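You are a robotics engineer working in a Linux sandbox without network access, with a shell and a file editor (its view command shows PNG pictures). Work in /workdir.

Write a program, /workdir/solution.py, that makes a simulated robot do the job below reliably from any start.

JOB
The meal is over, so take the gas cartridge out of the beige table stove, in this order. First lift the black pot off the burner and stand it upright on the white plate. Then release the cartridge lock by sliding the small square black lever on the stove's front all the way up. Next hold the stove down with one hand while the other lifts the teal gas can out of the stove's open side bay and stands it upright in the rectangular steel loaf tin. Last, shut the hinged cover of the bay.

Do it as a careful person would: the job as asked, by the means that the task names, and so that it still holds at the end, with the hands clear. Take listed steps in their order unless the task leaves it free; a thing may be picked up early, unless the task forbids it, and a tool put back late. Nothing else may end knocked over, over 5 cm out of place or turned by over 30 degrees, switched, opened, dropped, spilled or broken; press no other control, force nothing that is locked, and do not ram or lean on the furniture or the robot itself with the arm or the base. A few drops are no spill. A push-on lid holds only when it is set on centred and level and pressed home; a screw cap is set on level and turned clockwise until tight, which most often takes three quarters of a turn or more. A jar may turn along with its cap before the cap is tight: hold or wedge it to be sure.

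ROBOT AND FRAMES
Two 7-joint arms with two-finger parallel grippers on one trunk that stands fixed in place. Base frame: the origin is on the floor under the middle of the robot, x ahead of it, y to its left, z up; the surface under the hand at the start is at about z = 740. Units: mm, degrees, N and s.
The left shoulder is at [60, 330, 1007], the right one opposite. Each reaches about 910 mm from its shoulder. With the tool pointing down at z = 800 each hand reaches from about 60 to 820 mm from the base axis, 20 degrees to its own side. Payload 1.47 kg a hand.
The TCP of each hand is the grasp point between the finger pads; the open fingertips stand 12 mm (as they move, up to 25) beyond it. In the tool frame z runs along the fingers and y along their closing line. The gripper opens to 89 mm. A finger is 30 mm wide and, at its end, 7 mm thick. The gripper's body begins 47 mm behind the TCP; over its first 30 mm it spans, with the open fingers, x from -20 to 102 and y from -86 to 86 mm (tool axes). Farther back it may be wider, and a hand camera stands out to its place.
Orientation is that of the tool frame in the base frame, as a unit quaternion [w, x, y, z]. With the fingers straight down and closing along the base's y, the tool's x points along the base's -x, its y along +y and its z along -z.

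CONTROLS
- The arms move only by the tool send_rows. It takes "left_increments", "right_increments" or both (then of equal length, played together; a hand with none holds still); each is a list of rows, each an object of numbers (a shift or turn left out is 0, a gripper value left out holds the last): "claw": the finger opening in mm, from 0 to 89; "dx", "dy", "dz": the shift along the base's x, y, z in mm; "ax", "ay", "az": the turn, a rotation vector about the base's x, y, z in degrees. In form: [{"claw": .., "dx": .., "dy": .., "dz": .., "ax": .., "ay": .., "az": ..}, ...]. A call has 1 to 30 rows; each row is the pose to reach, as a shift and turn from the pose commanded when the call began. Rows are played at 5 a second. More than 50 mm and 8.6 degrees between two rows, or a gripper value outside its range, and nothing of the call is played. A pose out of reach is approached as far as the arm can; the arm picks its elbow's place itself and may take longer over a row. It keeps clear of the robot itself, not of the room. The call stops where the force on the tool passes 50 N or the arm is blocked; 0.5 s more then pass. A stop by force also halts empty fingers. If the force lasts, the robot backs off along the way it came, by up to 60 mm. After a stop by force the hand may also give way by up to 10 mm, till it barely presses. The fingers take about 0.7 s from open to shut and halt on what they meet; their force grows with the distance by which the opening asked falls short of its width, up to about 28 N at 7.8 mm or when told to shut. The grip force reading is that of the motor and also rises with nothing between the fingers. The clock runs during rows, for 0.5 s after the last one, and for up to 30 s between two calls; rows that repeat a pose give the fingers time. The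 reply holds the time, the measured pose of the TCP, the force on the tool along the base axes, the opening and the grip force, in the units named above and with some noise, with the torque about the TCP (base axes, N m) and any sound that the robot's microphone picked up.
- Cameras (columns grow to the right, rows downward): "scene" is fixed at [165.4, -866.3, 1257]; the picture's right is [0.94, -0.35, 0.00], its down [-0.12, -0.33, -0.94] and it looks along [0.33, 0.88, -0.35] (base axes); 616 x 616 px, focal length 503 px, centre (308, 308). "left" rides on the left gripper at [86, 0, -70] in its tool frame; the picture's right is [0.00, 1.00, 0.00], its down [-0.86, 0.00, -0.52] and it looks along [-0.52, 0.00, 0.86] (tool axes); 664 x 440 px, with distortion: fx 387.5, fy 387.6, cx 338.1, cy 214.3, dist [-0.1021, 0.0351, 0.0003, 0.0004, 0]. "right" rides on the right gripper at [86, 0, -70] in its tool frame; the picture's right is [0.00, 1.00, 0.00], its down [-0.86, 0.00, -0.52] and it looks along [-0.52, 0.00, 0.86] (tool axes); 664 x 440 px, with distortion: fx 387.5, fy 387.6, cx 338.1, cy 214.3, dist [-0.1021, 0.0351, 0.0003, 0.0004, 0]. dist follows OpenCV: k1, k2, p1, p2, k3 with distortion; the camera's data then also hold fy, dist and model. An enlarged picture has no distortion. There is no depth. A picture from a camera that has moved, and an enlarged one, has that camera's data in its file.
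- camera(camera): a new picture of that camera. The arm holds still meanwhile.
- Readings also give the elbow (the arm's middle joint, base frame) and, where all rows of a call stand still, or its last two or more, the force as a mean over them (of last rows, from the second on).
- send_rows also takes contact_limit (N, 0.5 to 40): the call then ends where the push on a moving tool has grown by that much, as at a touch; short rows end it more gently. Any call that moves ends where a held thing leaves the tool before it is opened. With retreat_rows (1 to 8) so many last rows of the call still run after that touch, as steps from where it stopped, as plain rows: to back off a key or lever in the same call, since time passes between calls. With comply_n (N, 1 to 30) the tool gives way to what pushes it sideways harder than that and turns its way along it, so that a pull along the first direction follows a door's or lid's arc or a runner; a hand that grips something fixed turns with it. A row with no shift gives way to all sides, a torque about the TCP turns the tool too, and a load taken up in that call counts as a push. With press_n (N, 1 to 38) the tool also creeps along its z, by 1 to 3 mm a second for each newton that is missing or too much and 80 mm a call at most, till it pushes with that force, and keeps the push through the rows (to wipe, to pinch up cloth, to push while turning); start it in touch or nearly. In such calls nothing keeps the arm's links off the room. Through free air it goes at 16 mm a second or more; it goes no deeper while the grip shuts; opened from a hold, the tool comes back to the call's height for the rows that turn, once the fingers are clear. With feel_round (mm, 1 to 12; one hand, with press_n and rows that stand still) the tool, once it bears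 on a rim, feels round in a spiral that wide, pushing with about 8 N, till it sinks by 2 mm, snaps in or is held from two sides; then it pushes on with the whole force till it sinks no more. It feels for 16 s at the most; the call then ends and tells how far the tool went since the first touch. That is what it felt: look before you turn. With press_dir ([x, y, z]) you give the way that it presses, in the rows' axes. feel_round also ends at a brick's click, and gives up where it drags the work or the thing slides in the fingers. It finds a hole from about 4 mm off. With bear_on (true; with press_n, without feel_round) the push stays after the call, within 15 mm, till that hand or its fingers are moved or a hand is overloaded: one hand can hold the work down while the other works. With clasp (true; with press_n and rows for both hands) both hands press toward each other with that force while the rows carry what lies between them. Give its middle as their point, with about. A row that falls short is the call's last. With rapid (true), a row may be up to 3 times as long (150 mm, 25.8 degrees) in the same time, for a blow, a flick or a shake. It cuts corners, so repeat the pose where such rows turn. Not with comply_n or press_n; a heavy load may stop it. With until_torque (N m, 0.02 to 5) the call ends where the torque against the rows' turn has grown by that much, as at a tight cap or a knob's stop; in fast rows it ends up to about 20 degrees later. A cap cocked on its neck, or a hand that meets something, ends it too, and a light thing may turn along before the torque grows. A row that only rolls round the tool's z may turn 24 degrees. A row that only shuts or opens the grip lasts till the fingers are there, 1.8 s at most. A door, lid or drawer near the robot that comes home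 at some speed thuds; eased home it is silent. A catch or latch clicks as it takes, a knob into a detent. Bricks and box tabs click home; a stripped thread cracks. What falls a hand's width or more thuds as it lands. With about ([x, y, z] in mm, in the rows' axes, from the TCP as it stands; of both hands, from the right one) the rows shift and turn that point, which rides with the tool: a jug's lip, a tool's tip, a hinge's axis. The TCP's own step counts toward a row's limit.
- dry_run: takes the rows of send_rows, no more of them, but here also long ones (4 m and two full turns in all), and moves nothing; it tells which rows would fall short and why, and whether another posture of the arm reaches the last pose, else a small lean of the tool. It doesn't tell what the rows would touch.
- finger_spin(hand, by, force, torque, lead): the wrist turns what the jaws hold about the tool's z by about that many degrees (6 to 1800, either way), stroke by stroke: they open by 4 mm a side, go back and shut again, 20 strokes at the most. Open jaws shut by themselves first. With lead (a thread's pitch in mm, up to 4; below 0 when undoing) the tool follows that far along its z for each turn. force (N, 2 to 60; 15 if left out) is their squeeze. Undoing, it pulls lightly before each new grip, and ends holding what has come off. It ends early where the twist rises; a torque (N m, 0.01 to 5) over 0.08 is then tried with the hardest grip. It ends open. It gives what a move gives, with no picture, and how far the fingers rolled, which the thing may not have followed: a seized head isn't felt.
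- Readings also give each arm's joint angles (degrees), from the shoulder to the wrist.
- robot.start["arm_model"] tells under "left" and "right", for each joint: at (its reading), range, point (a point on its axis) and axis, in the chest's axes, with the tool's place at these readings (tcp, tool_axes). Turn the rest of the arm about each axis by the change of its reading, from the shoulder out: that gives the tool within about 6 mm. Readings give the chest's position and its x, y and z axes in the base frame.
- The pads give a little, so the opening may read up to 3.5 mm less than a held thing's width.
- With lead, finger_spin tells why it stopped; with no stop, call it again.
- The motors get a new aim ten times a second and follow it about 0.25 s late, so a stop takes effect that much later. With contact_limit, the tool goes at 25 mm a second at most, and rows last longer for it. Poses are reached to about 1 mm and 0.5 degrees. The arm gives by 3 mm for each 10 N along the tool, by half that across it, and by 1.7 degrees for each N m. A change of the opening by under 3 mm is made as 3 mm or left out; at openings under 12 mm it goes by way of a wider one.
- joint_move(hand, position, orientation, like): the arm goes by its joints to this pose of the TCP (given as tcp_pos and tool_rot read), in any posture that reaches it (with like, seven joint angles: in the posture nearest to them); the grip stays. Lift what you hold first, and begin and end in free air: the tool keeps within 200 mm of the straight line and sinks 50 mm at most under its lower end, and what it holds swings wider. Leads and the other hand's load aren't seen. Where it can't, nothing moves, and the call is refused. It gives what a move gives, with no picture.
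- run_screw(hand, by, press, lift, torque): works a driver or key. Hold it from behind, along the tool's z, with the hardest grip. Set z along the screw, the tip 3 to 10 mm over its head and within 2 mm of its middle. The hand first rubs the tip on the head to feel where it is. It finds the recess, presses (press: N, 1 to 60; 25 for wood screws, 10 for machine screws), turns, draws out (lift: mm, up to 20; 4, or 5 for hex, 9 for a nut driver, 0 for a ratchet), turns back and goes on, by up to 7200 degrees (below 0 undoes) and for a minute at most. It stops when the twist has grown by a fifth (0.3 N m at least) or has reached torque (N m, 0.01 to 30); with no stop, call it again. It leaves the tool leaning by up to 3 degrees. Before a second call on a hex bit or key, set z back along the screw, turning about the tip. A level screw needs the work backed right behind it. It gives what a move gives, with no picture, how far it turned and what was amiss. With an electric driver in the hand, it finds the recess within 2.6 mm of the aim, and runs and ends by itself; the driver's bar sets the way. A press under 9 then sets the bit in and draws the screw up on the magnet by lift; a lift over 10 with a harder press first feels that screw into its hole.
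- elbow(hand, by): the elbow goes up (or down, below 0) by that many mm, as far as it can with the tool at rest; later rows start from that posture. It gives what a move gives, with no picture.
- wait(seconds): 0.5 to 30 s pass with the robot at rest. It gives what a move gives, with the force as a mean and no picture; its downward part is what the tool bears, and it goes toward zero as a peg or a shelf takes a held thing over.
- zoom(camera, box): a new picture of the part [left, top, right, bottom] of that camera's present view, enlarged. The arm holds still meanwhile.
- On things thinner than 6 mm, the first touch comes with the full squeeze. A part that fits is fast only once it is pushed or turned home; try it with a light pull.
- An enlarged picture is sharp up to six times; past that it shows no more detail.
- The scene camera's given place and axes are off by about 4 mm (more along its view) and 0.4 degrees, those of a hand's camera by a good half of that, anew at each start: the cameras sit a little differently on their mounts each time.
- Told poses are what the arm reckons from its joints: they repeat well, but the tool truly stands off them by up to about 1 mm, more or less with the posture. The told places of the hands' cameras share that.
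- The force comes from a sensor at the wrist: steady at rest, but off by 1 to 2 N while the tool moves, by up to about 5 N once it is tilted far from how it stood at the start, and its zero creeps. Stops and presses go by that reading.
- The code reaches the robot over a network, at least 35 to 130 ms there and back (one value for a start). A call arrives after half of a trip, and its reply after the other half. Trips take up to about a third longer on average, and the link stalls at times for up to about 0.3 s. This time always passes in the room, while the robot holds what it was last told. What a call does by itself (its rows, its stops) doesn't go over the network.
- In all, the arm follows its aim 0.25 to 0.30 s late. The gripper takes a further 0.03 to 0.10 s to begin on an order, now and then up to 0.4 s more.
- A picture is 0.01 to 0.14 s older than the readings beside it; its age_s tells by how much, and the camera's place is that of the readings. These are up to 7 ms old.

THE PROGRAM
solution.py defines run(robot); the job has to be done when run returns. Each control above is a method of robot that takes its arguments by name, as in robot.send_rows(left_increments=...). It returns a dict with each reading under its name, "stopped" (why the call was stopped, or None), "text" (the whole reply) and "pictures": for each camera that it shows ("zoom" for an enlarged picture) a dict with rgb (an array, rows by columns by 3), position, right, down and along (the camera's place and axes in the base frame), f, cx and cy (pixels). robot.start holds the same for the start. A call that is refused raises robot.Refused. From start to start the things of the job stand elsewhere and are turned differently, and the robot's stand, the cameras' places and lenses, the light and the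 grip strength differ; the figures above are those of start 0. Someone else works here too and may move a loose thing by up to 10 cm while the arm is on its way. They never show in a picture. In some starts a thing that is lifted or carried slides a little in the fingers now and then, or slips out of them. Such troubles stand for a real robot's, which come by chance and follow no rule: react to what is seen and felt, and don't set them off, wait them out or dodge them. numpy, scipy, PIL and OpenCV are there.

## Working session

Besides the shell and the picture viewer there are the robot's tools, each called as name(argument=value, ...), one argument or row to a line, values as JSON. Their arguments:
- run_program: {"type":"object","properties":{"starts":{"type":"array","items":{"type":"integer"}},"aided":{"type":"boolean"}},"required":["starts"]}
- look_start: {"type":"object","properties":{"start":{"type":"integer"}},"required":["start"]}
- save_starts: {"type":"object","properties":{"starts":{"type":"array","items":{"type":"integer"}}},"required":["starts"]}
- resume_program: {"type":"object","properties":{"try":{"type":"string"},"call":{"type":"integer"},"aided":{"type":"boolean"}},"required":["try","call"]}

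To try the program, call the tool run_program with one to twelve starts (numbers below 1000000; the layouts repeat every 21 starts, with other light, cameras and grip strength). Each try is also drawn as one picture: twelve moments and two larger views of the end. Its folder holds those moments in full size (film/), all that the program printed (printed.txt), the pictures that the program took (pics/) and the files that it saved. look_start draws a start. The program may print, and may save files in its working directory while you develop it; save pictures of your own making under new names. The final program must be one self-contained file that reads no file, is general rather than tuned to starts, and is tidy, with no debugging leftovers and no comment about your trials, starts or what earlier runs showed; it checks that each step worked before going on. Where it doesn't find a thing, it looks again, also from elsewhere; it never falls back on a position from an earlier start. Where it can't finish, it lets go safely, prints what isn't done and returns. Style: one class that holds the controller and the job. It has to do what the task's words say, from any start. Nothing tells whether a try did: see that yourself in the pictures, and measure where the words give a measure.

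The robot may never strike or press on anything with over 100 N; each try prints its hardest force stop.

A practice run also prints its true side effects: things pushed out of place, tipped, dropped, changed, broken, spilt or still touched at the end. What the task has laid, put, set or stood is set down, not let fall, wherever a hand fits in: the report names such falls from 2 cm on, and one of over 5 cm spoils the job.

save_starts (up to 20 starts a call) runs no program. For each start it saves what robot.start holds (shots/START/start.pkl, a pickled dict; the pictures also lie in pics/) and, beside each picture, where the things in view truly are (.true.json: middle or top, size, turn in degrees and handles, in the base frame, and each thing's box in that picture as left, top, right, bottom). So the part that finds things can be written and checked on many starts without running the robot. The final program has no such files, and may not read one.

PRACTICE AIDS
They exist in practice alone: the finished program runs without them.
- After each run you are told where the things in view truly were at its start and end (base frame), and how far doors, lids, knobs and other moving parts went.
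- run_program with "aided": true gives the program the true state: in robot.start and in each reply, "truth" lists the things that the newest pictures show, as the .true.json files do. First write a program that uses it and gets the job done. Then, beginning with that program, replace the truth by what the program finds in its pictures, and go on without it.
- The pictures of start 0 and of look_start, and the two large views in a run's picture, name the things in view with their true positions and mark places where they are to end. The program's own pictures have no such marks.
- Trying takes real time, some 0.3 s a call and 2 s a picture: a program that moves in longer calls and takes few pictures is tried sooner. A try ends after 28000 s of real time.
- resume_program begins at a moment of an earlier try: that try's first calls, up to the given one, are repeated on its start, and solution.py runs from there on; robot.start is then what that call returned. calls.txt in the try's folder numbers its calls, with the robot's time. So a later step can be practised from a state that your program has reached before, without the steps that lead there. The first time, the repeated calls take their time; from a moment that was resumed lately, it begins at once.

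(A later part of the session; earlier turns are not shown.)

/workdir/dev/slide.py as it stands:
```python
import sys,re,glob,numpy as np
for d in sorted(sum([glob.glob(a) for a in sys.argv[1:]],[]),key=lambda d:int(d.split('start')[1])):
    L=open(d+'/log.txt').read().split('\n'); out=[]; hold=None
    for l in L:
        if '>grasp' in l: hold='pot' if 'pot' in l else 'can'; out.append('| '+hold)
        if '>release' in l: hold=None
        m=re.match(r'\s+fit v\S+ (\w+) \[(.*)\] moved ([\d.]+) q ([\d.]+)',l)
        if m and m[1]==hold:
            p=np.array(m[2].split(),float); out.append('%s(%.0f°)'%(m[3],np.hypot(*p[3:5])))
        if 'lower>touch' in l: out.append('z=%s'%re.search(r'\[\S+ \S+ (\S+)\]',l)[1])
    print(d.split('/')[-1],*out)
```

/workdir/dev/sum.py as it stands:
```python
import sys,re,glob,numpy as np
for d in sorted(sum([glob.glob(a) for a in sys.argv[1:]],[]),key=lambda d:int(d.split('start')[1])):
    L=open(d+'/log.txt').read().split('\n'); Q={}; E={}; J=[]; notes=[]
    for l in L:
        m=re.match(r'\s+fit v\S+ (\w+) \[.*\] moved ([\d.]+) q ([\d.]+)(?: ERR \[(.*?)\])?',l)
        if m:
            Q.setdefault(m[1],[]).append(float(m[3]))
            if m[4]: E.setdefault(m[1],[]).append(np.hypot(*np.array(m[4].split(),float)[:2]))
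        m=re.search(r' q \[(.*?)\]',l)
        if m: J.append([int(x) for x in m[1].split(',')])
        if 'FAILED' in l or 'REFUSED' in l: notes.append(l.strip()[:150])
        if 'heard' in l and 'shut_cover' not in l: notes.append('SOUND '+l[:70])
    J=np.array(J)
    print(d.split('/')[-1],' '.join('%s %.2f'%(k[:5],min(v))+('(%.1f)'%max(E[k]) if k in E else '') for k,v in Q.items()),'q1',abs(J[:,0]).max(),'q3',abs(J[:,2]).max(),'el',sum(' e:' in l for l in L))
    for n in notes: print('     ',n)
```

run_program(
  starts=[224,225,226,227,228,229,230,231,232,233,234,235],
)

```text
start 224: the program ran to its end; ended at 192 s after 132 calls; force stops 0; side effects: none; picture: runs/022_start224/film.png
truly, at the start (base frame, mm): earthenware pot middle [400.0, 95.0, 887.0], turned 90.0 degrees; lunch plate middle [803.0, 107.0, 751.0], turned -21.0 degrees; gas can lock lever middle [258.0, 3.0, 774.0], slid to 25.0 (shut 0.0, open 25.0); table gas stove middle [400.0, 50.0, 794.0], turned -90.0 degrees; butane can middle [402.0, -67.0, 844.0], turned 90.0 degrees; steel loaf tin middle [767.0, -260.0, 770.0], turned 109.0 degrees; gas can cover middle [403.0, -128.0, 870.0], turned to 110.0 degrees (shut 0.0, open 110.0); gas can claw middle [344.0, -54.0, 818.0], slid to 50.0 (shut 0.0, open 50.0); gas regulator pin middle [296.0, -66.0, 784.0], slid to 0.0 (shut 0.0, open 2.0); table gas stove knob knob middle [259.0, -65.0, 783.0], turned to 0.0 degrees (shut 0.0, open 150.0); rice bowl middle [380.0, 300.0, 768.0], turned 90.0 degrees; chilli middle [409.0, -361.0, 752.0], turned 102.0 degrees; chilli middle [440.0, -363.0, 752.0], turned 98.0 degrees; bamboo basket middle [455.0, -370.0, 758.0], turned 90.0 degrees; chilli middle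 [470.0, -365.0, 752.0], turned 94.0 degrees; chilli middle [500.0, -366.0, 752.0], turned 90.0 degrees
truly, at the end (base frame, mm): earthenware pot middle [801.0, 105.0, 787.0], turned 112.0 degrees; lunch plate middle [802.0, 107.0, 751.0], turned -21.0 degrees; gas can lock lever middle [258.0, 2.0, 799.0], slid to 0.4 (shut 0.0, open 25.0); table gas stove middle [400.0, 50.0, 794.0], turned -90.0 degrees; butane can middle [766.0, -260.0, 836.0], turned 114.0 degrees; steel loaf tin middle [767.0, -260.0, 770.0], turned 108.0 degrees; gas can cover middle [403.0, -66.0, 824.0], turned to -0.0 degrees (shut 0.0, open 110.0); rice bowl middle [380.0, 300.0, 768.0], turned 90.0 degrees; chilli middle [409.0, -361.0, 752.0], turned 102.0 degrees; chilli middle [440.0, -363.0, 752.0], turned 98.0 degrees; bamboo basket middle [455.0, -370.0, 758.0], turned 90.0 degrees; chilli middle [470.0, -365.0, 752.0], turned 94.0 degrees; chilli middle [500.0, -366.0, 752.0], turned 90.0 degrees; spoon middle [399.0, 400.0, 743.0], turned 8.0 degrees; chopstick middle [400.0, 440.0, 741.0], turned 8.0 degrees; chopstick middle [400.0, 456.0, 741.0], turned 8.0 degrees
truly, parts that move: gas can lock lever slides from 0 (shut) to 25 (open) mm: 25 at the start, 0.3 to 25 on the way, 0.4 at the end; gas can cover turns from 0 (shut) to 110 (open) degrees: 110 at the start, -0 to 110 on the way, -0 at the end; gas can claw slides from 0 (shut) to 50 (open) mm: 50 at the start, 0.7 to 50 on the way, 0.9 at the end; gas regulator pin slides from 0 (shut) to 2 (open) mm: 0 at the start, 0 to 0.1 on the way, 0 at the end; table gas stove knob knob turns from 0 (shut) to 150 (open) degrees: 0 at the start, 0 to 0 on the way, 0 at the end
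The pot is on the plate, the gas can is in the tin and the cover is shut.

start 225: the program ran to its end; ended at 185 s after 133 calls; force stops 0; side effects: none; picture: runs/022_start225/film.png
truly, at the start (base frame, mm): earthenware pot middle [450.0, 145.0, 887.0], turned 90.0 degrees; lunch plate middle [692.0, 224.0, 751.0], turned -7.0 degrees; gas can lock lever middle [308.0, 53.0, 774.0], slid to 25.0 (shut 0.0, open 25.0); table gas stove middle [450.0, 100.0, 794.0], turned -90.0 degrees; butane can middle [452.0, -17.0, 844.0], turned 90.0 degrees; steel loaf tin middle [759.0, -98.0, 770.0], turned -68.0 degrees; gas can cover middle [453.0, -78.0, 870.0], turned to 110.0 degrees (shut 0.0, open 110.0); gas can claw middle [394.0, -4.0, 818.0], slid to 50.0 (shut 0.0, open 50.0); gas regulator pin middle [346.0, -16.0, 784.0], slid to 0.0 (shut 0.0, open 2.0); table gas stove knob knob middle [309.0, -15.0, 783.0], turned to 0.0 degrees (shut 0.0, open 150.0); rice bowl middle [430.0, 350.0, 768.0], turned 90.0 degrees; chilli middle [459.0, -311.0, 752.0], turned 102.0 degrees; spoon middle [449.0, 450.0, 743.0], turned 8.0 degrees; chilli middle [490.0, -313.0, 752.0], turned 98.0 degrees; bamboo basket middle [505.0, -320.0, 758.0], turned 90.0 degrees; chilli middle [520.0, -315.0, 752.0], turned 94.0 degrees
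truly, at the end (base frame, mm): earthenware pot middle [691.0, 223.0, 787.0], turned 120.0 degrees; lunch plate middle [692.0, 224.0, 751.0], turned -7.0 degrees; gas can lock lever middle [309.0, 52.0, 799.0], slid to 0.1 (shut 0.0, open 25.0); table gas stove middle [450.0, 100.0, 794.0], turned -90.0 degrees; butane can middle [760.0, -97.0, 836.0], turned 126.0 degrees; steel loaf tin middle [759.0, -98.0, 770.0], turned -68.0 degrees; gas can cover middle [453.0, -16.0, 824.0], turned to -0.0 degrees (shut 0.0, open 110.0); rice bowl middle [430.0, 350.0, 768.0], turned 90.0 degrees; chilli middle [459.0, -311.0, 752.0], turned 102.0 degrees; chilli middle [490.0, -313.0, 752.0], turned 98.0 degrees; bamboo basket middle [505.0, -320.0, 758.0], turned 90.0 degrees; chilli middle [520.0, -315.0, 752.0], turned 94.0 degrees; gas can claw middle [394.0, 46.0, 818.0], slid to 0.2 (shut 0.0, open 50.0); chilli middle [550.0, -316.0, 752.0], turned 90.0 degrees; spoon middle [449.0, 450.0, 743.0], turned 8.0 degrees; chopstick middle [450.0, 490.0, 741.0], turned 8.0 degrees
truly, parts that move: gas can lock lever slides from 0 (shut) to 25 (open) mm: 25 at the start, -0 to 25 on the way, 0.1 at the end; gas can cover turns from 0 (shut) to 110 (open) degrees: 110 at the start, -0 to 110 on the way, -0 at the end; gas can claw slides from 0 (shut) to 50 (open) mm: 50 at the start, -0 to 50 on the way, 0.2 at the end; gas regulator pin slides from 0 (shut) to 2 (open) mm: 0 at the start, 0 to 0 on the way, 0 at the end; table gas stove knob knob turns from 0 (shut) to 150 (open) degrees: 0 at the start, 0 to 0 on the way, 0 at the end
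The pot is on the plate, the gas can is in the tin and the cover is shut.

start 226: the program ran to its end; ended at 185 s after 130 calls; force stops 0; side effects: none; picture: runs/022_start226/film.png
truly, at the start (base frame, mm): earthenware pot middle [431.0, 52.0, 887.0], turned 86.0 degrees; lunch plate middle [872.0, 153.0, 751.0], turned 89.0 degrees; gas can lock lever middle [283.0, -29.0, 774.0], slid to 25.0 (shut 0.0, open 25.0); table gas stove middle [428.0, 7.0, 794.0], turned -94.0 degrees; butane can middle [421.0, -109.0, 844.0], turned 86.0 degrees; steel loaf tin middle [755.0, -92.0, 770.0], turned 152.0 degrees; gas can cover middle [417.0, -170.0, 870.0], turned to 110.0 degrees (shut 0.0, open 110.0); gas can claw middle [364.0, -92.0, 818.0], slid to 50.0 (shut 0.0, open 50.0); table gas stove knob knob middle [279.0, -97.0, 783.0], turned to 0.0 degrees (shut 0.0, open 150.0); rice bowl middle [380.0, 300.0, 768.0], turned 90.0 degrees; chilli middle [409.0, -360.0, 752.0], turned 102.0 degrees; bamboo basket middle [455.0, -370.0, 758.0], turned 90.0 degrees; chilli middle [440.0, -362.0, 752.0], turned 98.0 degrees; chilli middle [470.0, -364.0, 752.0], turned 94.0 degrees; chilli middle [500.0, -366.0, 752.0], turned 90.0 degrees; spoon middle [399.0, 400.0, 743.0], turned 8.0 degrees
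truly, at the end (base frame, mm): earthenware pot middle [870.0, 152.0, 787.0], turned 117.0 degrees; lunch plate middle [871.0, 154.0, 751.0], turned 89.0 degrees; gas can lock lever middle [283.0, -30.0, 799.0], slid to 0.1 (shut 0.0, open 25.0); table gas stove middle [428.0, 7.0, 794.0], turned -94.0 degrees; butane can middle [755.0, -91.0, 836.0], turned 127.0 degrees; steel loaf tin middle [755.0, -92.0, 770.0], turned 152.0 degrees; gas can cover middle [422.0, -108.0, 824.0], turned to -0.0 degrees (shut 0.0, open 110.0); rice bowl middle [380.0, 300.0, 768.0], turned 90.0 degrees; chilli middle [409.0, -360.0, 752.0], turned 102.0 degrees; chilli middle [440.0, -362.0, 752.0], turned 98.0 degrees; bamboo basket middle [455.0, -370.0, 758.0], turned 90.0 degrees; chilli middle [470.0, -364.0, 752.0], turned 94.0 degrees; chilli middle [500.0, -366.0, 752.0], turned 90.0 degrees; spoon middle [399.0, 400.0, 743.0], turned 8.0 degrees; gas can claw middle [368.0, -43.0, 818.0], slid to 0.2 (shut 0.0, open 50.0); gas regulator pin middle [315.0, -101.0, 784.0], slid to 0.0 (shut 0.0, open 2.0)
truly, parts that move: gas can lock lever slides from 0 (shut) to 25 (open) mm: 25 at the start, 0 to 25 on the way, 0.1 at the end; gas can cover turns from 0 (shut) to 110 (open) degrees: 110 at the start, -0 to 110 on the way, -0 at the end; gas can claw slides from 0 (shut) to 50 (open) mm: 50 at the start, 0 to 50 on the way, 0.2 at the end; table gas stove knob knob turns from 0 (shut) to 150 (open) degrees: 0 at the start, 0 to 0 on the way, 0 at the end; gas regulator pin slides from 0 (shut) to 2 (open) mm: 0 at the start, 0 to 0 on the way, 0 at the end
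The pot is on the plate, the gas can is in the tin and the cover is shut.

start 227: the program ran to its end; ended at 194 s after 131 calls; force stops 0; side effects: none; picture: runs/022_start227/film.png
truly, at the start (base frame, mm): earthenware pot middle [450.0, 145.0, 887.0], turned 90.0 degrees; lunch plate middle [764.0, 109.0, 751.0], turned -11.0 degrees; gas can lock lever middle [308.0, 53.0, 774.0], slid to 25.0 (shut 0.0, open 25.0); table gas stove middle [450.0, 100.0, 794.0], turned -90.0 degrees; butane can middle [452.0, -16.0, 844.0], turned 90.0 degrees; steel loaf tin middle [818.0, -141.0, 770.0], turned -128.0 degrees; gas can cover middle [453.0, -78.0, 870.0], turned to 110.0 degrees (shut 0.0, open 110.0); gas can claw middle [394.0, -4.0, 818.0], slid to 50.0 (shut 0.0, open 50.0); table gas stove knob knob middle [309.0, -15.0, 783.0], turned to 0.0 degrees (shut 0.0, open 150.0); rice bowl middle [430.0, 350.0, 768.0], turned 90.0 degrees; chilli middle [459.0, -310.0, 752.0], turned 102.0 degrees; chilli middle [490.0, -312.0, 752.0], turned 98.0 degrees
truly, at the end (base frame, mm): earthenware pot middle [762.0, 108.0, 787.0], turned 113.0 degrees; lunch plate middle [763.0, 109.0, 751.0], turned -11.0 degrees; gas can lock lever middle [309.0, 53.0, 799.0], slid to 0.1 (shut 0.0, open 25.0); table gas stove middle [450.0, 100.0, 794.0], turned -90.0 degrees; butane can middle [818.0, -141.0, 836.0], turned 122.0 degrees; steel loaf tin middle [818.0, -141.0, 770.0], turned -128.0 degrees; gas can cover middle [453.0, -15.0, 824.0], turned to -0.0 degrees (shut 0.0, open 110.0); rice bowl middle [430.0, 350.0, 768.0], turned 90.0 degrees; chilli middle [459.0, -310.0, 752.0], turned 102.0 degrees; chilli middle [490.0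, -312.0, 752.0], turned 98.0 degrees; bamboo basket middle [505.0, -320.0, 758.0], turned 90.0 degrees; chilli middle [520.0, -314.0, 752.0], turned 94.0 degrees; gas can claw middle [394.0, 46.0, 818.0], slid to 0.2 (shut 0.0, open 50.0); chilli middle [550.0, -316.0, 752.0], turned 90.0 degrees; spoon middle [449.0, 450.0, 743.0], turned 8.0 degrees; chopstick middle [450.0, 490.0, 741.0], turned 8.0 degrees
truly, parts that move: gas can lock lever slides from 0 (shut) to 25 (open) mm: 25 at the start, -0 to 25 on the way, 0.1 at the end; gas can cover turns from 0 (shut) to 110 (open) degrees: 110 at the start, -0 to 110 on the way, -0 at the end; gas can claw slides from 0 (shut) to 50 (open) mm: 50 at the start, 0 to 50 on the way, 0.2 at the end; table gas stove knob knob turns from 0 (shut) to 150 (open) degrees: 0 at the start, 0 to 0 on the way, 0 at the end; gas regulator pin slides from 0 (shut) to 2 (open) mm: 0 at the start, 0 to 0 on the way, 0 at the end
The pot is on the plate, the gas can is in the tin and the cover is shut.

start 228: the program ran to its end; ended at 194 s after 131 calls; force stops 0; side effects: none; picture: runs/022_start228/film.png
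truly, at the start (base frame, mm): earthenware pot middle [500.0, 95.0, 887.0], turned 90.0 degrees; lunch plate middle [751.0, 123.0, 751.0], turned 84.0 degrees; gas can lock lever middle [358.0, 3.0, 774.0], slid to 25.0 (shut 0.0, open 25.0); table gas stove middle [500.0, 50.0, 794.0], turned -90.0 degrees; butane can middle [502.0, -66.0, 844.0], turned 90.0 degrees; steel loaf tin middle [783.0, -146.0, 770.0], turned 148.0 degrees; gas can cover middle [503.0, -128.0, 870.0], turned to 110.0 degrees (shut 0.0, open 110.0); gas can claw middle [444.0, -54.0, 818.0], slid to 50.0 (shut 0.0, open 50.0); table gas stove knob knob middle [359.0, -65.0, 783.0], turned to 0.0 degrees (shut 0.0, open 150.0); chilli middle [509.0, -360.0, 752.0], turned 102.0 degrees; chilli middle [540.0, -362.0, 752.0], turned 98.0 degrees; bamboo basket middle [555.0, -370.0, 758.0], turned 90.0 degrees; chilli middle [570.0, -364.0, 752.0], turned 94.0 degrees; chilli middle [600.0, -366.0, 752.0], turned 90.0 degrees; rice bowl middle [480.0, 300.0, 768.0], turned 90.0 degrees
truly, at the end (base frame, mm): earthenware pot middle [749.0, 121.0, 787.0], turned 113.0 degrees; lunch plate middle [750.0, 123.0, 751.0], turned 84.0 degrees; gas can lock lever middle [359.0, 2.0, 799.0], slid to 0.1 (shut 0.0, open 25.0); table gas stove middle [500.0, 50.0, 794.0], turned -90.0 degrees; butane can middle [784.0, -145.0, 836.0], turned 122.0 degrees; steel loaf tin middle [783.0, -146.0, 770.0], turned 148.0 degrees; gas can cover middle [503.0, -65.0, 824.0], turned to -0.0 degrees (shut 0.0, open 110.0); rice bowl middle [480.0, 300.0, 768.0], turned 90.0 degrees; chilli middle [509.0, -360.0, 752.0], turned 102.0 degrees; chilli middle [540.0, -362.0, 752.0], turned 98.0 degrees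; bamboo basket middle [555.0, -370.0, 758.0], turned 90.0 degrees; gas regulator pin middle [396.0, -67.0, 784.0], slid to 0.0 (shut 0.0, open 2.0); chopstick middle [500.0, 440.0, 741.0], turned 8.0 degrees; table gas stove knob knob middle [359.0, -65.0, 783.0], turned to 0.0 degrees (shut 0.0, open 150.0); chilli middle [570.0, -364.0, 752.0], turned 94.0 degrees; spoon middle [499.0, 400.0, 743.0], turned 8.0 degrees
truly, parts that move: gas can lock lever slides from 0 (shut) to 25 (open) mm: 25 at the start, 0 to 25 on the way, 0.1 at the end; gas can cover turns from 0 (shut) to 110 (open) degrees: 110 at the start, -0 to 110 on the way, -0 at the end; gas can claw slides from 0 (shut) to 50 (open) mm: 50 at the start, 0 to 50 on the way, 0.2 at the end; table gas stove knob knob turns from 0 (shut) to 150 (open) degrees: 0 at the start, 0 to 0 on the way, 0 at the end; gas regulator pin slides from 0 (shut) to 2 (open) mm: 0 at the start, 0 to 0 on the way, 0 at the end
The pot is on the plate, the gas can is in the tin and the cover is shut.

start 229: the program ran to its end; ended at 182 s after 132 calls; force stops 0; side effects: none; picture: runs/022_start229/film.png
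truly, at the start (base frame, mm): earthenware pot middle [446.0, 77.0, 887.0], turned 88.0 degrees; lunch plate middle [720.0, 86.0, 751.0], turned 111.0 degrees; gas can lock lever middle [301.0, -10.0, 774.0], slid to 25.0 (shut 0.0, open 25.0); table gas stove middle [444.0, 32.0, 794.0], turned -92.0 degrees; butane can middle [441.0, -84.0, 844.0], turned 88.0 degrees; steel loaf tin middle [757.0, -151.0, 770.0], turned 23.0 degrees; gas can cover middle [440.0, -146.0, 870.0], turned to 110.0 degrees (shut 0.0, open 110.0); gas can claw middle [384.0, -69.0, 818.0], slid to 50.0 (shut 0.0, open 50.0); rice bowl middle [430.0, 300.0, 768.0], turned 90.0 degrees; table gas stove knob knob middle [299.0, -77.0, 783.0], turned to 0.0 degrees (shut 0.0, open 150.0); chilli middle [459.0, -360.0, 752.0], turned 102.0 degrees; spoon middle [449.0, 400.0, 743.0], turned 8.0 degrees
truly, at the end (base frame, mm): earthenware pot middle [719.0, 85.0, 787.0], turned 110.0 degrees; lunch plate middle [720.0, 87.0, 751.0], turned 111.0 degrees; gas can lock lever middle [301.0, -10.0, 799.0], slid to 0.1 (shut 0.0, open 25.0); table gas stove middle [444.0, 32.0, 794.0], turned -92.0 degrees; butane can middle [757.0, -149.0, 836.0], turned 122.0 degrees; steel loaf tin middle [757.0, -151.0, 770.0], turned 23.0 degrees; gas can cover middle [442.0, -83.0, 824.0], turned to -0.0 degrees (shut 0.0, open 110.0); rice bowl middle [430.0, 300.0, 768.0], turned 90.0 degrees; chilli middle [459.0, -360.0, 752.0], turned 102.0 degrees; chilli middle [490.0, -362.0, 752.0], turned 98.0 degrees; bamboo basket middle [505.0, -370.0, 758.0], turned 90.0 degrees; chilli middle [520.0, -364.0, 752.0], turned 94.0 degrees; spoon middle [449.0, 400.0, 743.0], turned 8.0 degrees; chopstick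 middle [450.0, 440.0, 741.0], turned 8.0 degrees; chilli middle [550.0, -366.0, 752.0], turned 90.0 degrees; gas regulator pin middle [335.0, -80.0, 784.0], slid to 0.0 (shut 0.0, open 2.0)
truly, parts that move: gas can lock lever slides from 0 (shut) to 25 (open) mm: 25 at the start, 0 to 25 on the way, 0.1 at the end; gas can cover turns from 0 (shut) to 110 (open) degrees: 110 at the start, -0 to 110 on the way, -0 at the end; gas can claw slides from 0 (shut) to 50 (open) mm: 50 at the start, 0 to 50 on the way, 0.2 at the end; table gas stove knob knob turns from 0 (shut) to 150 (open) degrees: 0 at the start, 0 to 0 on the way, 0 at the end; gas regulator pin slides from 0 (shut) to 2 (open) mm: 0 at the start, 0 to 0 on the way, 0 at the end
The pot is on the plate, the gas can is in the tin and the cover is shut.

start 230: the program ran to its end; ended at 184 s after 131 calls; force stops 0; side effects: none; picture: runs/022_start230/film.png
truly, at the start (base frame, mm): earthenware pot middle [410.0, 24.0, 887.0], turned 93.0 degrees; lunch plate middle [810.0, -11.0, 751.0], turned 178.0 degrees; gas can lock lever middle [275.0, -77.0, 774.0], slid to 25.0 (shut 0.0, open 25.0); table gas stove middle [413.0, -21.0, 794.0], turned -87.0 degrees; butane can middle [422.0, -137.0, 844.0], turned 93.0 degrees; steel loaf tin middle [838.0, -234.0, 770.0], turned -156.0 degrees; gas can cover middle [426.0, -198.0, 870.0], turned to 110.0 degrees (shut 0.0, open 110.0); bamboo basket middle [455.0, -420.0, 758.0], turned 90.0 degrees; chilli middle [440.0, -412.0, 752.0], turned 98.0 degrees; gas can claw middle [363.0, -128.0, 818.0], slid to 50.0 (shut 0.0, open 50.0); chilli middle [409.0, -410.0, 752.0], turned 102.0 degrees; chilli middle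 [470.0, -414.0, 752.0], turned 94.0 degrees; chilli middle [500.0, -416.0, 752.0], turned 90.0 degrees; gas regulator pin middle [316.0, -143.0, 784.0], slid to 0.0 (shut 0.0, open 2.0); table gas stove knob knob middle [279.0, -144.0, 783.0], turned to 0.0 degrees (shut 0.0, open 150.0); rice bowl middle [380.0, 250.0, 768.0], turned 90.0 degrees
truly, at the end (base frame, mm): earthenware pot middle [809.0, -12.0, 787.0], turned 105.0 degrees; lunch plate middle [809.0, -11.0, 751.0], turned 178.0 degrees; gas can lock lever middle [274.0, -78.0, 799.0], slid to 0.2 (shut 0.0, open 25.0); table gas stove middle [413.0, -22.0, 794.0], turned -86.0 degrees; butane can middle [838.0, -234.0, 836.0], turned 115.0 degrees; steel loaf tin middle [838.0, -234.0, 770.0], turned -156.0 degrees; gas can cover middle [423.0, -137.0, 824.0], turned to -0.0 degrees (shut 0.0, open 110.0); rice bowl middle [380.0, 250.0, 768.0], turned 90.0 degrees; gas can claw middle [360.0, -79.0, 818.0], slid to 0.3 (shut 0.0, open 50.0); gas regulator pin middle [316.0, -144.0, 784.0], slid to 0.0 (shut 0.0, open 2.0); spoon middle [399.0, 350.0, 743.0], turned 8.0 degrees; chilli middle [409.0, -410.0, 752.0], turned 102.0 degrees; chopstick middle [400.0, 390.0, 741.0], turned 8.0 degrees; table gas stove knob knob middle [279.0, -145.0, 783.0], turned to 0.0 degrees (shut 0.0, open 150.0); chilli middle [440.0, -412.0, 752.0], turned 98.0 degrees; bamboo basket middle [455.0, -420.0, 758.0], turned 90.0 degrees
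truly, parts that move: gas can lock lever slides from 0 (shut) to 25 (open) mm: 25 at the start, 0.1 to 25 on the way, 0.2 at the end; gas can cover turns from 0 (shut) to 110 (open) degrees: 110 at the start, -0 to 110 on the way, -0 at the end; gas can claw slides from 0 (shut) to 50 (open) mm: 50 at the start, 0.1 to 50 on the way, 0.3 at the end; gas regulator pin slides from 0 (shut) to 2 (open) mm: 0 at the start, 0 to 0.1 on the way, 0 at the end; table gas stove knob knob turns from 0 (shut) to 150 (open) degrees: 0 at the start, 0 to 0 on the way, 0 at the end
The pot is on the plate, the gas can is in the tin and the cover is shut.

start 231: the program ran to its end; ended at 192 s after 131 calls; force stops 0; side effects: none; picture: runs/022_start231/film.png
truly, at the start (base frame, mm): earthenware pot middle [450.0, 95.0, 887.0], turned 90.0 degrees; lunch plate middle [817.0, -47.0, 751.0], turned 83.0 degrees; gas can lock lever middle [308.0, 3.0, 774.0], slid to 25.0 (shut 0.0, open 25.0); table gas stove middle [450.0, 50.0, 794.0], turned -90.0 degrees; butane can middle [452.0, -66.0, 844.0], turned 90.0 degrees; steel loaf tin middle [768.0, -244.0, 770.0], turned 2.0 degrees; gas can cover middle [453.0, -128.0, 870.0], turned to 110.0 degrees (shut 0.0, open 110.0); gas can claw middle [394.0, -54.0, 818.0], slid to 50.0 (shut 0.0, open 50.0); gas regulator pin middle [346.0, -66.0, 784.0], slid to 0.0 (shut 0.0, open 2.0); table gas stove knob knob middle [309.0, -65.0, 783.0], turned to 0.0 degrees (shut 0.0, open 150.0); chilli middle [459.0, -360.0, 752.0], turned 102.0 degrees; chilli middle [490.0, -362.0, 752.0], turned 98.0 degrees; bamboo basket middle [505.0, -370.0, 758.0], turned 90.0 degrees; chilli middle [520.0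, -364.0, 752.0], turned 94.0 degrees; chilli middle [550.0, -366.0, 752.0], turned 90.0 degrees; rice bowl middle [430.0, 300.0, 768.0], turned 90.0 degrees
truly, at the end (base frame, mm): earthenware pot middle [816.0, -48.0, 787.0], turned 103.0 degrees; lunch plate middle [816.0, -46.0, 751.0], turned 83.0 degrees; gas can lock lever middle [309.0, 2.0, 799.0], slid to 0.1 (shut 0.0, open 25.0); table gas stove middle [450.0, 50.0, 794.0], turned -90.0 degrees; butane can middle [768.0, -244.0, 836.0], turned 115.0 degrees; steel loaf tin middle [768.0, -244.0, 770.0], turned 2.0 degrees; gas can cover middle [453.0, -66.0, 824.0], turned to -0.0 degrees (shut 0.0, open 110.0); rice bowl middle [430.0, 300.0, 768.0], turned 90.0 degrees; chilli middle [459.0, -360.0, 752.0], turned 102.0 degrees; chilli middle [490.0, -362.0, 752.0], turned 98.0 degrees; bamboo basket middle [505.0, -370.0, 758.0], turned 90.0 degrees; chilli middle [520.0, -364.0, 752.0], turned 94.0 degrees; spoon middle [449.0, 400.0, 743.0], turned 8.0 degrees; chopstick middle [450.0, 440.0, 741.0], turned 8.0 degrees; chilli middle [550.0, -366.0, 752.0], turned 90.0 degrees; chopstick middle [450.0, 456.0, 741.0], turned 8.0 degrees
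truly, parts that move: gas can lock lever slides from 0 (shut) to 25 (open) mm: 25 at the start, -0 to 25 on the way, 0.1 at the end; gas can cover turns from 0 (shut) to 110 (open) degrees: 110 at the start, -0 to 110 on the way, -0 at the end; gas can claw slides from 0 (shut) to 50 (open) mm: 50 at the start, 0 to 50 on the way, 0.2 at the end; gas regulator pin slides from 0 (shut) to 2 (open) mm: 0 at the start, 0 to 0 on the way, 0 at the end; table gas stove knob knob turns from 0 (shut) to 150 (open) degrees: 0 at the start, 0 to 0 on the way, 0 at the end
The pot is on the plate, the gas can is in the tin and the cover is shut.

start 232: the program ran to its end; ended at 188 s after 131 calls; force stops 0; side effects: none; picture: runs/022_start232/film.png
truly, at the start (base frame, mm): earthenware pot middle [400.0, 145.0, 887.0], turned 90.0 degrees; lunch plate middle [764.0, 134.0, 751.0], turned 166.0 degrees; gas can lock lever middle [258.0, 53.0, 774.0], slid to 25.0 (shut 0.0, open 25.0); table gas stove middle [400.0, 100.0, 794.0], turned -90.0 degrees; butane can middle [402.0, -16.0, 844.0], turned 90.0 degrees; steel loaf tin middle [764.0, -155.0, 770.0], turned -79.0 degrees; gas can cover middle [403.0, -78.0, 870.0], turned to 110.0 degrees (shut 0.0, open 110.0); gas can claw middle [344.0, -4.0, 818.0], slid to 50.0 (shut 0.0, open 50.0); gas regulator pin middle [296.0, -16.0, 784.0], slid to 0.0 (shut 0.0, open 2.0); table gas stove knob knob middle [259.0, -15.0, 783.0], turned to 0.0 degrees (shut 0.0, open 150.0); rice bowl middle [380.0, 350.0, 768.0], turned 90.0 degrees; chilli middle [409.0, -310.0, 752.0], turned 102.0 degrees; chilli middle [440.0, -312.0, 752.0], turned 98.0 degrees; bamboo basket middle [455.0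, -320.0, 758.0], turned 90.0 degrees; chilli middle [470.0, -314.0, 752.0], turned 94.0 degrees; chilli middle [500.0, -316.0, 752.0], turned 90.0 degrees
truly, at the end (base frame, mm): earthenware pot middle [763.0, 132.0, 787.0], turned 114.0 degrees; lunch plate middle [763.0, 134.0, 751.0], turned 166.0 degrees; gas can lock lever middle [259.0, 52.0, 799.0], slid to 0.1 (shut 0.0, open 25.0); table gas stove middle [400.0, 100.0, 794.0], turned -90.0 degrees; butane can middle [764.0, -154.0, 836.0], turned 122.0 degrees; steel loaf tin middle [764.0, -155.0, 770.0], turned -79.0 degrees; gas can cover middle [403.0, -15.0, 824.0], turned to -0.0 degrees (shut 0.0, open 110.0); rice bowl middle [380.0, 350.0, 768.0], turned 90.0 degrees; chilli middle [409.0, -310.0, 752.0], turned 102.0 degrees; chilli middle [440.0, -312.0, 752.0], turned 98.0 degrees; bamboo basket middle [455.0, -320.0, 758.0], turned 90.0 degrees; chilli middle [470.0, -314.0, 752.0], turned 94.0 degrees; chilli middle [500.0, -316.0, 752.0], turned 90.0 degrees; gas can claw middle [344.0, 46.0, 818.0], slid to 0.2 (shut 0.0, open 50.0); spoon middle [399.0, 450.0, 743.0], turned 8.0 degrees; chopstick middle [400.0, 490.0, 741.0], turned 8.0 degrees
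truly, parts that move: gas can lock lever slides from 0 (shut) to 25 (open) mm: 25 at the start, -0 to 25 on the way, 0.1 at the end; gas can cover turns from 0 (shut) to 110 (open) degrees: 110 at the start, -0 to 110 on the way, -0 at the end; gas can claw slides from 0 (shut) to 50 (open) mm: 50 at the start, 0 to 50 on the way, 0.2 at the end; gas regulator pin slides from 0 (shut) to 2 (open) mm: 0 at the start, 0 to 0 on the way, 0 at the end; table gas stove knob knob turns from 0 (shut) to 150 (open) degrees: 0 at the start, 0 to 0 on the way, 0 at the end
The pot is on the plate, the gas can is in the tin and the cover is shut.

start 233: the program ran to its end; ended at 191 s after 132 calls; force stops 0; side effects: none; picture: runs/022_start233/film.png
truly, at the start (base frame, mm): earthenware pot middle [377.0, 62.0, 887.0], turned 98.0 degrees; lunch plate middle [865.0, 219.0, 751.0], turned 51.0 degrees; gas can lock lever middle [249.0, -49.0, 774.0], slid to 25.0 (shut 0.0, open 25.0); table gas stove middle [383.0, 17.0, 794.0], turned -82.0 degrees; butane can middle [400.0, -98.0, 844.0], turned 98.0 degrees; steel loaf tin middle [645.0, 48.0, 770.0], turned -93.0 degrees; gas can cover middle [409.0, -159.0, 870.0], turned to 110.0 degrees (shut 0.0, open 110.0); gas can claw middle [341.0, -93.0, 818.0], slid to 50.0 (shut 0.0, open 50.0); rice bowl middle [380.0, 350.0, 768.0], turned 90.0 degrees; gas regulator pin middle [295.0, -112.0, 784.0], slid to 0.0 (shut 0.0, open 2.0); table gas stove knob knob middle [258.0, -116.0, 783.0], turned to 0.0 degrees (shut 0.0, open 150.0); spoon middle [399.0, 450.0, 743.0], turned 8.0 degrees; chilli middle [409.0, -310.0, 752.0], turned 102.0 degrees; chilli middle [440.0, -312.0,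 752.0], turned 98.0 degrees; bamboo basket middle [455.0, -320.0, 758.0], turned 90.0 degrees; chilli middle [470.0, -314.0, 752.0], turned 94.0 degrees
truly, at the end (base frame, mm): earthenware pot middle [863.0, 218.0, 787.0], turned 122.0 degrees; lunch plate middle [864.0, 220.0, 751.0], turned 51.0 degrees; gas can lock lever middle [249.0, -49.0, 799.0], slid to 0.4 (shut 0.0, open 25.0); table gas stove middle [383.0, 17.0, 794.0], turned -82.0 degrees; butane can middle [645.0, 47.0, 836.0], turned 142.0 degrees; steel loaf tin middle [645.0, 48.0, 770.0], turned -93.0 degrees; gas can cover middle [401.0, -97.0, 824.0], turned to -0.0 degrees (shut 0.0, open 110.0); rice bowl middle [380.0, 350.0, 768.0], turned 90.0 degrees; chilli middle [409.0, -310.0, 752.0], turned 102.0 degrees; chilli middle [440.0, -312.0, 752.0], turned 98.0 degrees; bamboo basket middle [455.0, -320.0, 758.0], turned 90.0 degrees; chilli middle [470.0, -314.0, 752.0], turned 94.0 degrees; chilli middle [500.0, -316.0, 752.0], turned 90.0 degrees; gas regulator pin middle [295.0, -112.0, 784.0], slid to 0.0 (shut 0.0, open 2.0); gas can claw middle [335.0, -45.0, 818.0], slid to 0.8 (shut 0.0, open 50.0); table gas stove knob knob middle [259.0, -116.0, 783.0], turned to 0.0 degrees (shut 0.0, open 150.0)
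truly, parts that move: gas can lock lever slides from 0 (shut) to 25 (open) mm: 25 at the start, 0.3 to 25 on the way, 0.4 at the end; gas can cover turns from 0 (shut) to 110 (open) degrees: 110 at the start, -0 to 110 on the way, -0 at the end; gas can claw slides from 0 (shut) to 50 (open) mm: 50 at the start, 0.6 to 50 on the way, 0.8 at the end; gas regulator pin slides from 0 (shut) to 2 (open) mm: 0 at the start, 0 to 0 on the way, 0 at the end; table gas stove knob knob turns from 0 (shut) to 150 (open) degrees: 0 at the start, 0 to 0 on the way, 0 at the end
The pot is on the plate, the gas can is in the tin and the cover is shut.

start 234: the program ran to its end; ended at 187 s after 132 calls; force stops 0; side effects: none; picture: runs/022_start234/film.png
truly, at the start (base frame, mm): earthenware pot middle [432.0, 50.0, 887.0], turned 97.0 degrees; lunch plate middle [757.0, 133.0, 751.0], turned -69.0 degrees; gas can lock lever middle [302.0, -59.0, 774.0], slid to 25.0 (shut 0.0, open 25.0); table gas stove middle [437.0, 5.0, 794.0], turned -83.0 degrees; butane can middle [453.0, -110.0, 844.0], turned 97.0 degrees; steel loaf tin middle [835.0, -169.0, 770.0], turned -102.0 degrees; gas can cover middle [461.0, -171.0, 870.0], turned to 110.0 degrees (shut 0.0, open 110.0); gas can claw middle [394.0, -104.0, 818.0], slid to 50.0 (shut 0.0, open 50.0); table gas stove knob knob middle [310.0, -126.0, 783.0], turned to 0.0 degrees (shut 0.0, open 150.0); rice bowl middle [430.0, 350.0, 768.0], turned 90.0 degrees; chilli middle [459.0, -310.0, 752.0], turned 102.0 degrees; chilli middle [490.0, -312.0, 752.0], turned 98.0 degrees; bamboo basket middle [505.0, -320.0, 758.0], turned 90.0 degrees; chilli middle [520.0, -314.0, 752.0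], turned 94.0 degrees; chilli middle [550.0, -316.0, 752.0], turned 90.0 degrees
truly, at the end (base frame, mm): earthenware pot middle [756.0, 132.0, 787.0], turned 114.0 degrees; lunch plate middle [756.0, 133.0, 751.0], turned -69.0 degrees; gas can lock lever middle [302.0, -59.0, 799.0], slid to 0.3 (shut 0.0, open 25.0); table gas stove middle [437.0, 5.0, 794.0], turned -83.0 degrees; butane can middle [835.0, -170.0, 836.0], turned 120.0 degrees; steel loaf tin middle [835.0, -169.0, 770.0], turned -102.0 degrees; gas can cover middle [453.0, -109.0, 824.0], turned to -0.0 degrees (shut 0.0, open 110.0); rice bowl middle [430.0, 350.0, 768.0], turned 90.0 degrees; chilli middle [459.0, -310.0, 752.0], turned 102.0 degrees; chilli middle [490.0, -312.0, 752.0], turned 98.0 degrees; gas regulator pin middle [347.0, -123.0, 784.0], slid to 0.0 (shut 0.0, open 2.0); bamboo basket middle [505.0, -320.0, 758.0], turned 90.0 degrees; gas can claw middle [388.0, -56.0, 818.0], slid to 0.7 (shut 0.0, open 50.0); chilli middle [520.0, -314.0, 752.0], turned 94.0 degrees; table gas stove knob knob middle [311.0, -126.0, 783.0], turned to 0.0 degrees (shut 0.0, open 150.0); chilli middle [550.0, -316.0, 752.0], turned 90.0 degrees
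truly, parts that move: gas can lock lever slides from 0 (shut) to 25 (open) mm: 25 at the start, 0.2 to 25 on the way, 0.3 at the end; gas can cover turns from 0 (shut) to 110 (open) degrees: 110 at the start, -0 to 110 on the way, -0 at the end; gas can claw slides from 0 (shut) to 50 (open) mm: 50 at the start, 0.5 to 50 on the way, 0.7 at the end; table gas stove knob knob turns from 0 (shut) to 150 (open) degrees: 0 at the start, 0 to 0 on the way, 0 at the end; gas regulator pin slides from 0 (shut) to 2 (open) mm: 0 at the start, 0 to 0 on the way, 0 at the end
The pot is on the plate, the gas can is in the tin and the cover is shut.

start 235: the program ran to its end; ended at 187 s after 133 calls; force stops 0; side effects: none; picture: runs/022_start235/film.png
truly, at the start (base frame, mm): earthenware pot middle [402.0, 134.0, 887.0], turned 88.0 degrees; lunch plate middle [859.0, 222.0, 751.0], turned 148.0 degrees; gas can lock lever middle [258.0, 46.0, 774.0], slid to 25.0 (shut 0.0, open 25.0); table gas stove middle [401.0, 89.0, 794.0], turned -92.0 degrees; butane can middle [399.0, -28.0, 844.0], turned 88.0 degrees; steel loaf tin middle [770.0, -143.0, 770.0], turned 165.0 degrees; gas can cover middle [398.0, -89.0, 870.0], turned to 110.0 degrees (shut 0.0, open 110.0); gas can claw middle [342.0, -13.0, 818.0], slid to 50.0 (shut 0.0, open 50.0); chilli middle [459.0, -261.0, 752.0], turned 102.0 degrees; chilli middle [490.0, -263.0, 752.0], turned 98.0 degrees; bamboo basket middle [505.0, -270.0, 758.0], turned 90.0 degrees; chilli middle [520.0, -265.0, 752.0], turned 94.0 degrees; table gas stove knob knob middle [256.0, -21.0, 783.0], turned to 0.0 degrees (shut 0.0, open 150.0); chilli middle [550.0, -266.0, 752.0], turned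 90.0 degrees; rice bowl middle [430.0, 400.0, 768.0], turned 90.0 degrees
truly, at the end (base frame, mm): earthenware pot middle [857.0, 220.0, 787.0], turned 122.0 degrees; lunch plate middle [858.0, 222.0, 751.0], turned 148.0 degrees; gas can lock lever middle [258.0, 46.0, 799.0], slid to 0.1 (shut 0.0, open 25.0); table gas stove middle [401.0, 89.0, 794.0], turned -92.0 degrees; butane can middle [770.0, -144.0, 836.0], turned 123.0 degrees; steel loaf tin middle [770.0, -143.0, 770.0], turned 165.0 degrees; gas can cover middle [400.0, -27.0, 824.0], turned to -0.0 degrees (shut 0.0, open 110.0); rice bowl middle [430.0, 400.0, 768.0], turned 90.0 degrees; chilli middle [459.0, -261.0, 752.0], turned 102.0 degrees; chilli middle [490.0, -263.0, 752.0], turned 98.0 degrees; bamboo basket middle [505.0, -270.0, 758.0], turned 90.0 degrees; chilli middle [520.0, -265.0, 752.0], turned 94.0 degrees; chilli middle [550.0, -266.0, 752.0], turned 90.0 degrees; gas can claw middle [343.0, 37.0, 818.0], slid to 0.2 (shut 0.0, open 50.0); spoon middle [449.0, 500.0, 743.0], turned 8.0 degrees; gas regulator pin middle [293.0, -24.0, 784.0], slid to 0.0 (shut 0.0, open 2.0)
truly, parts that move: gas can lock lever slides from 0 (shut) to 25 (open) mm: 25 at the start, -0 to 25 on the way, 0.1 at the end; gas can cover turns from 0 (shut) to 110 (open) degrees: 110 at the start, -0 to 110 on the way, -0 at the end; gas can claw slides from 0 (shut) to 50 (open) mm: 50 at the start, 0 to 50 on the way, 0.2 at the end; table gas stove knob knob turns from 0 (shut) to 150 (open) degrees: 0 at the start, 0 to 0 on the way, 0 at the end; gas regulator pin slides from 0 (shut) to 2 (open) mm: 0 at the start, 0 to 0 on the way, 0 at the end
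The pot is on the plate, the gas can is in the tin and the cover is shut.
```

```bash
cd /workdir && cp dev/main.py solution.py; python3 dev/sum.py 'runs/022_*'; python3 dev/slide.py 'runs/022_*'
```

```text
022_start224 stove 0.25 plate 0.86 tin 0.58 pot 0.49 claw 0.14 can 0.61 handl 0.88 bay 0.06 q1 73 q3 49 el 1
022_start225 stove 0.68 plate 0.81 tin 0.55 pot 0.52 claw 0.17 can 0.65 handl 0.84 bay 0.06 q1 72 q3 40 el 3
022_start226 stove 0.38 plate 0.89 tin 0.47 pot 0.53 claw 0.14 can 0.62 handl 0.79 bay 0.06 q1 64 q3 42 el 1
022_start227 stove 0.68 plate 0.63 tin 0.18 pot 0.53 claw 0.16 can 0.64 handl 0.85 bay 0.07 q1 71 q3 47 el 1
022_start228 stove 0.36 plate 0.67 tin 0.61 pot 0.50 claw 0.14 can 0.63 handl 0.87 bay 0.06 q1 56 q3 37 el 2
022_start229 stove 0.38 plate 0.88 tin 0.66 pot 0.53 claw 0.15 can 0.72 handl 0.92 bay 0.07 q1 62 q3 41 el 2
022_start230 stove 0.41 plate 0.79 tin 0.14 pot 0.50 claw 0.14 can 0.58 handl 0.82 bay 0.06 q1 62 q3 51 el 1
022_start231 stove 0.36 plate 0.88 tin 0.69 pot 0.54 claw 0.18 can 0.71 handl 0.85 bay 0.06 q1 62 q3 43 el 1
022_start232 stove 0.65 plate 0.80 tin 0.48 pot 0.50 claw 0.12 can 0.58 handl 0.88 bay 0.06 q1 76 q3 46 el 1
022_start233 stove 0.33 plate 0.89 tin 0.47 pot 0.51 claw 0.19 can 0.60 handl 0.89 bay 0.06 q1 73 q3 71 el 2
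022_start234 stove 0.40 plate 0.63 tin 0.26 pot 0.51 claw 0.16 can 0.65 handl 0.69 bay 0.06 q1 65 q3 80 el 2
022_start235 stove 0.59 plate 0.90 tin 0.67 pot 0.53 claw 0.21 can 0.66 handl 0.89 bay 0.06 q1 75 q3 49 el 3
022_start224 | pot 1.4(1°) 2.7(1°) z=797.3 1.2(1°) | can 0.8(0°) 0.2(0°) 0.4(0°) z=887.4
022_start225 | pot 4.4(5°) 0.7(1°) z=800.3 0.3(0°) | can 0.7(0°) 0.4(0°) 9.2(0°) z=897.1
022_start226 | pot 1.3(2°) 2.4(1°) z=800.3 1.1(0°) | can 0.9(0°) 0.2(0°) 0.5(0°) z=891.5
022_start227 | pot 10.8(4°) 3.2(2°) z=807.0 1.7(1°) | can 0.3(0°) 0.1(0°) 3.3(0°) z=891.6
022_start228 | pot 1.6(3°) 3.0(2°) z=800.0 2.8(1°) | can 0.5(0°) 0.5(0°) 0.4(0°) z=890.9
022_start229 | pot 2.7(0°) 1.5(1°) z=796.8 1.2(0°) | can 0.8(0°) 0.7(0°) 0.2(0°) z=889.7
022_start230 | pot 2.6(3°) 4.5(4°) z=802.3 0.8(0°) | can 0.6(0°) 3.0(0°) 0.5(0°) z=891.9
022_start231 | pot 2.3(1°) 2.2(1°) z=799.8 0.5(0°) | can 0.5(0°) 0.2(0°) 0.6(0°) z=889.5
022_start232 | pot 2.0(1°) 2.5(1°) z=799.1 0.2(1°) | can 0.4(0°) 0.4(0°) 3.1(0°) z=898.6
022_start233 | pot 1.3(0°) 2.8(1°) z=798.0 0.5(1°) | can 0.8(0°) 0.4(0°) 0.1(0°) z=890.0
022_start234 | pot 1.2(1°) 2.9(1°) z=798.6 1.1(0°) | can 0.8(0°) 0.3(0°) 0.3(0°) z=888.7
022_start235 | pot 1.5(1°) 1.9(1°) z=799.8 1.7(1°) | can 0.4(0°) 0.2(0°) 0.3(0°) z=889.9
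```

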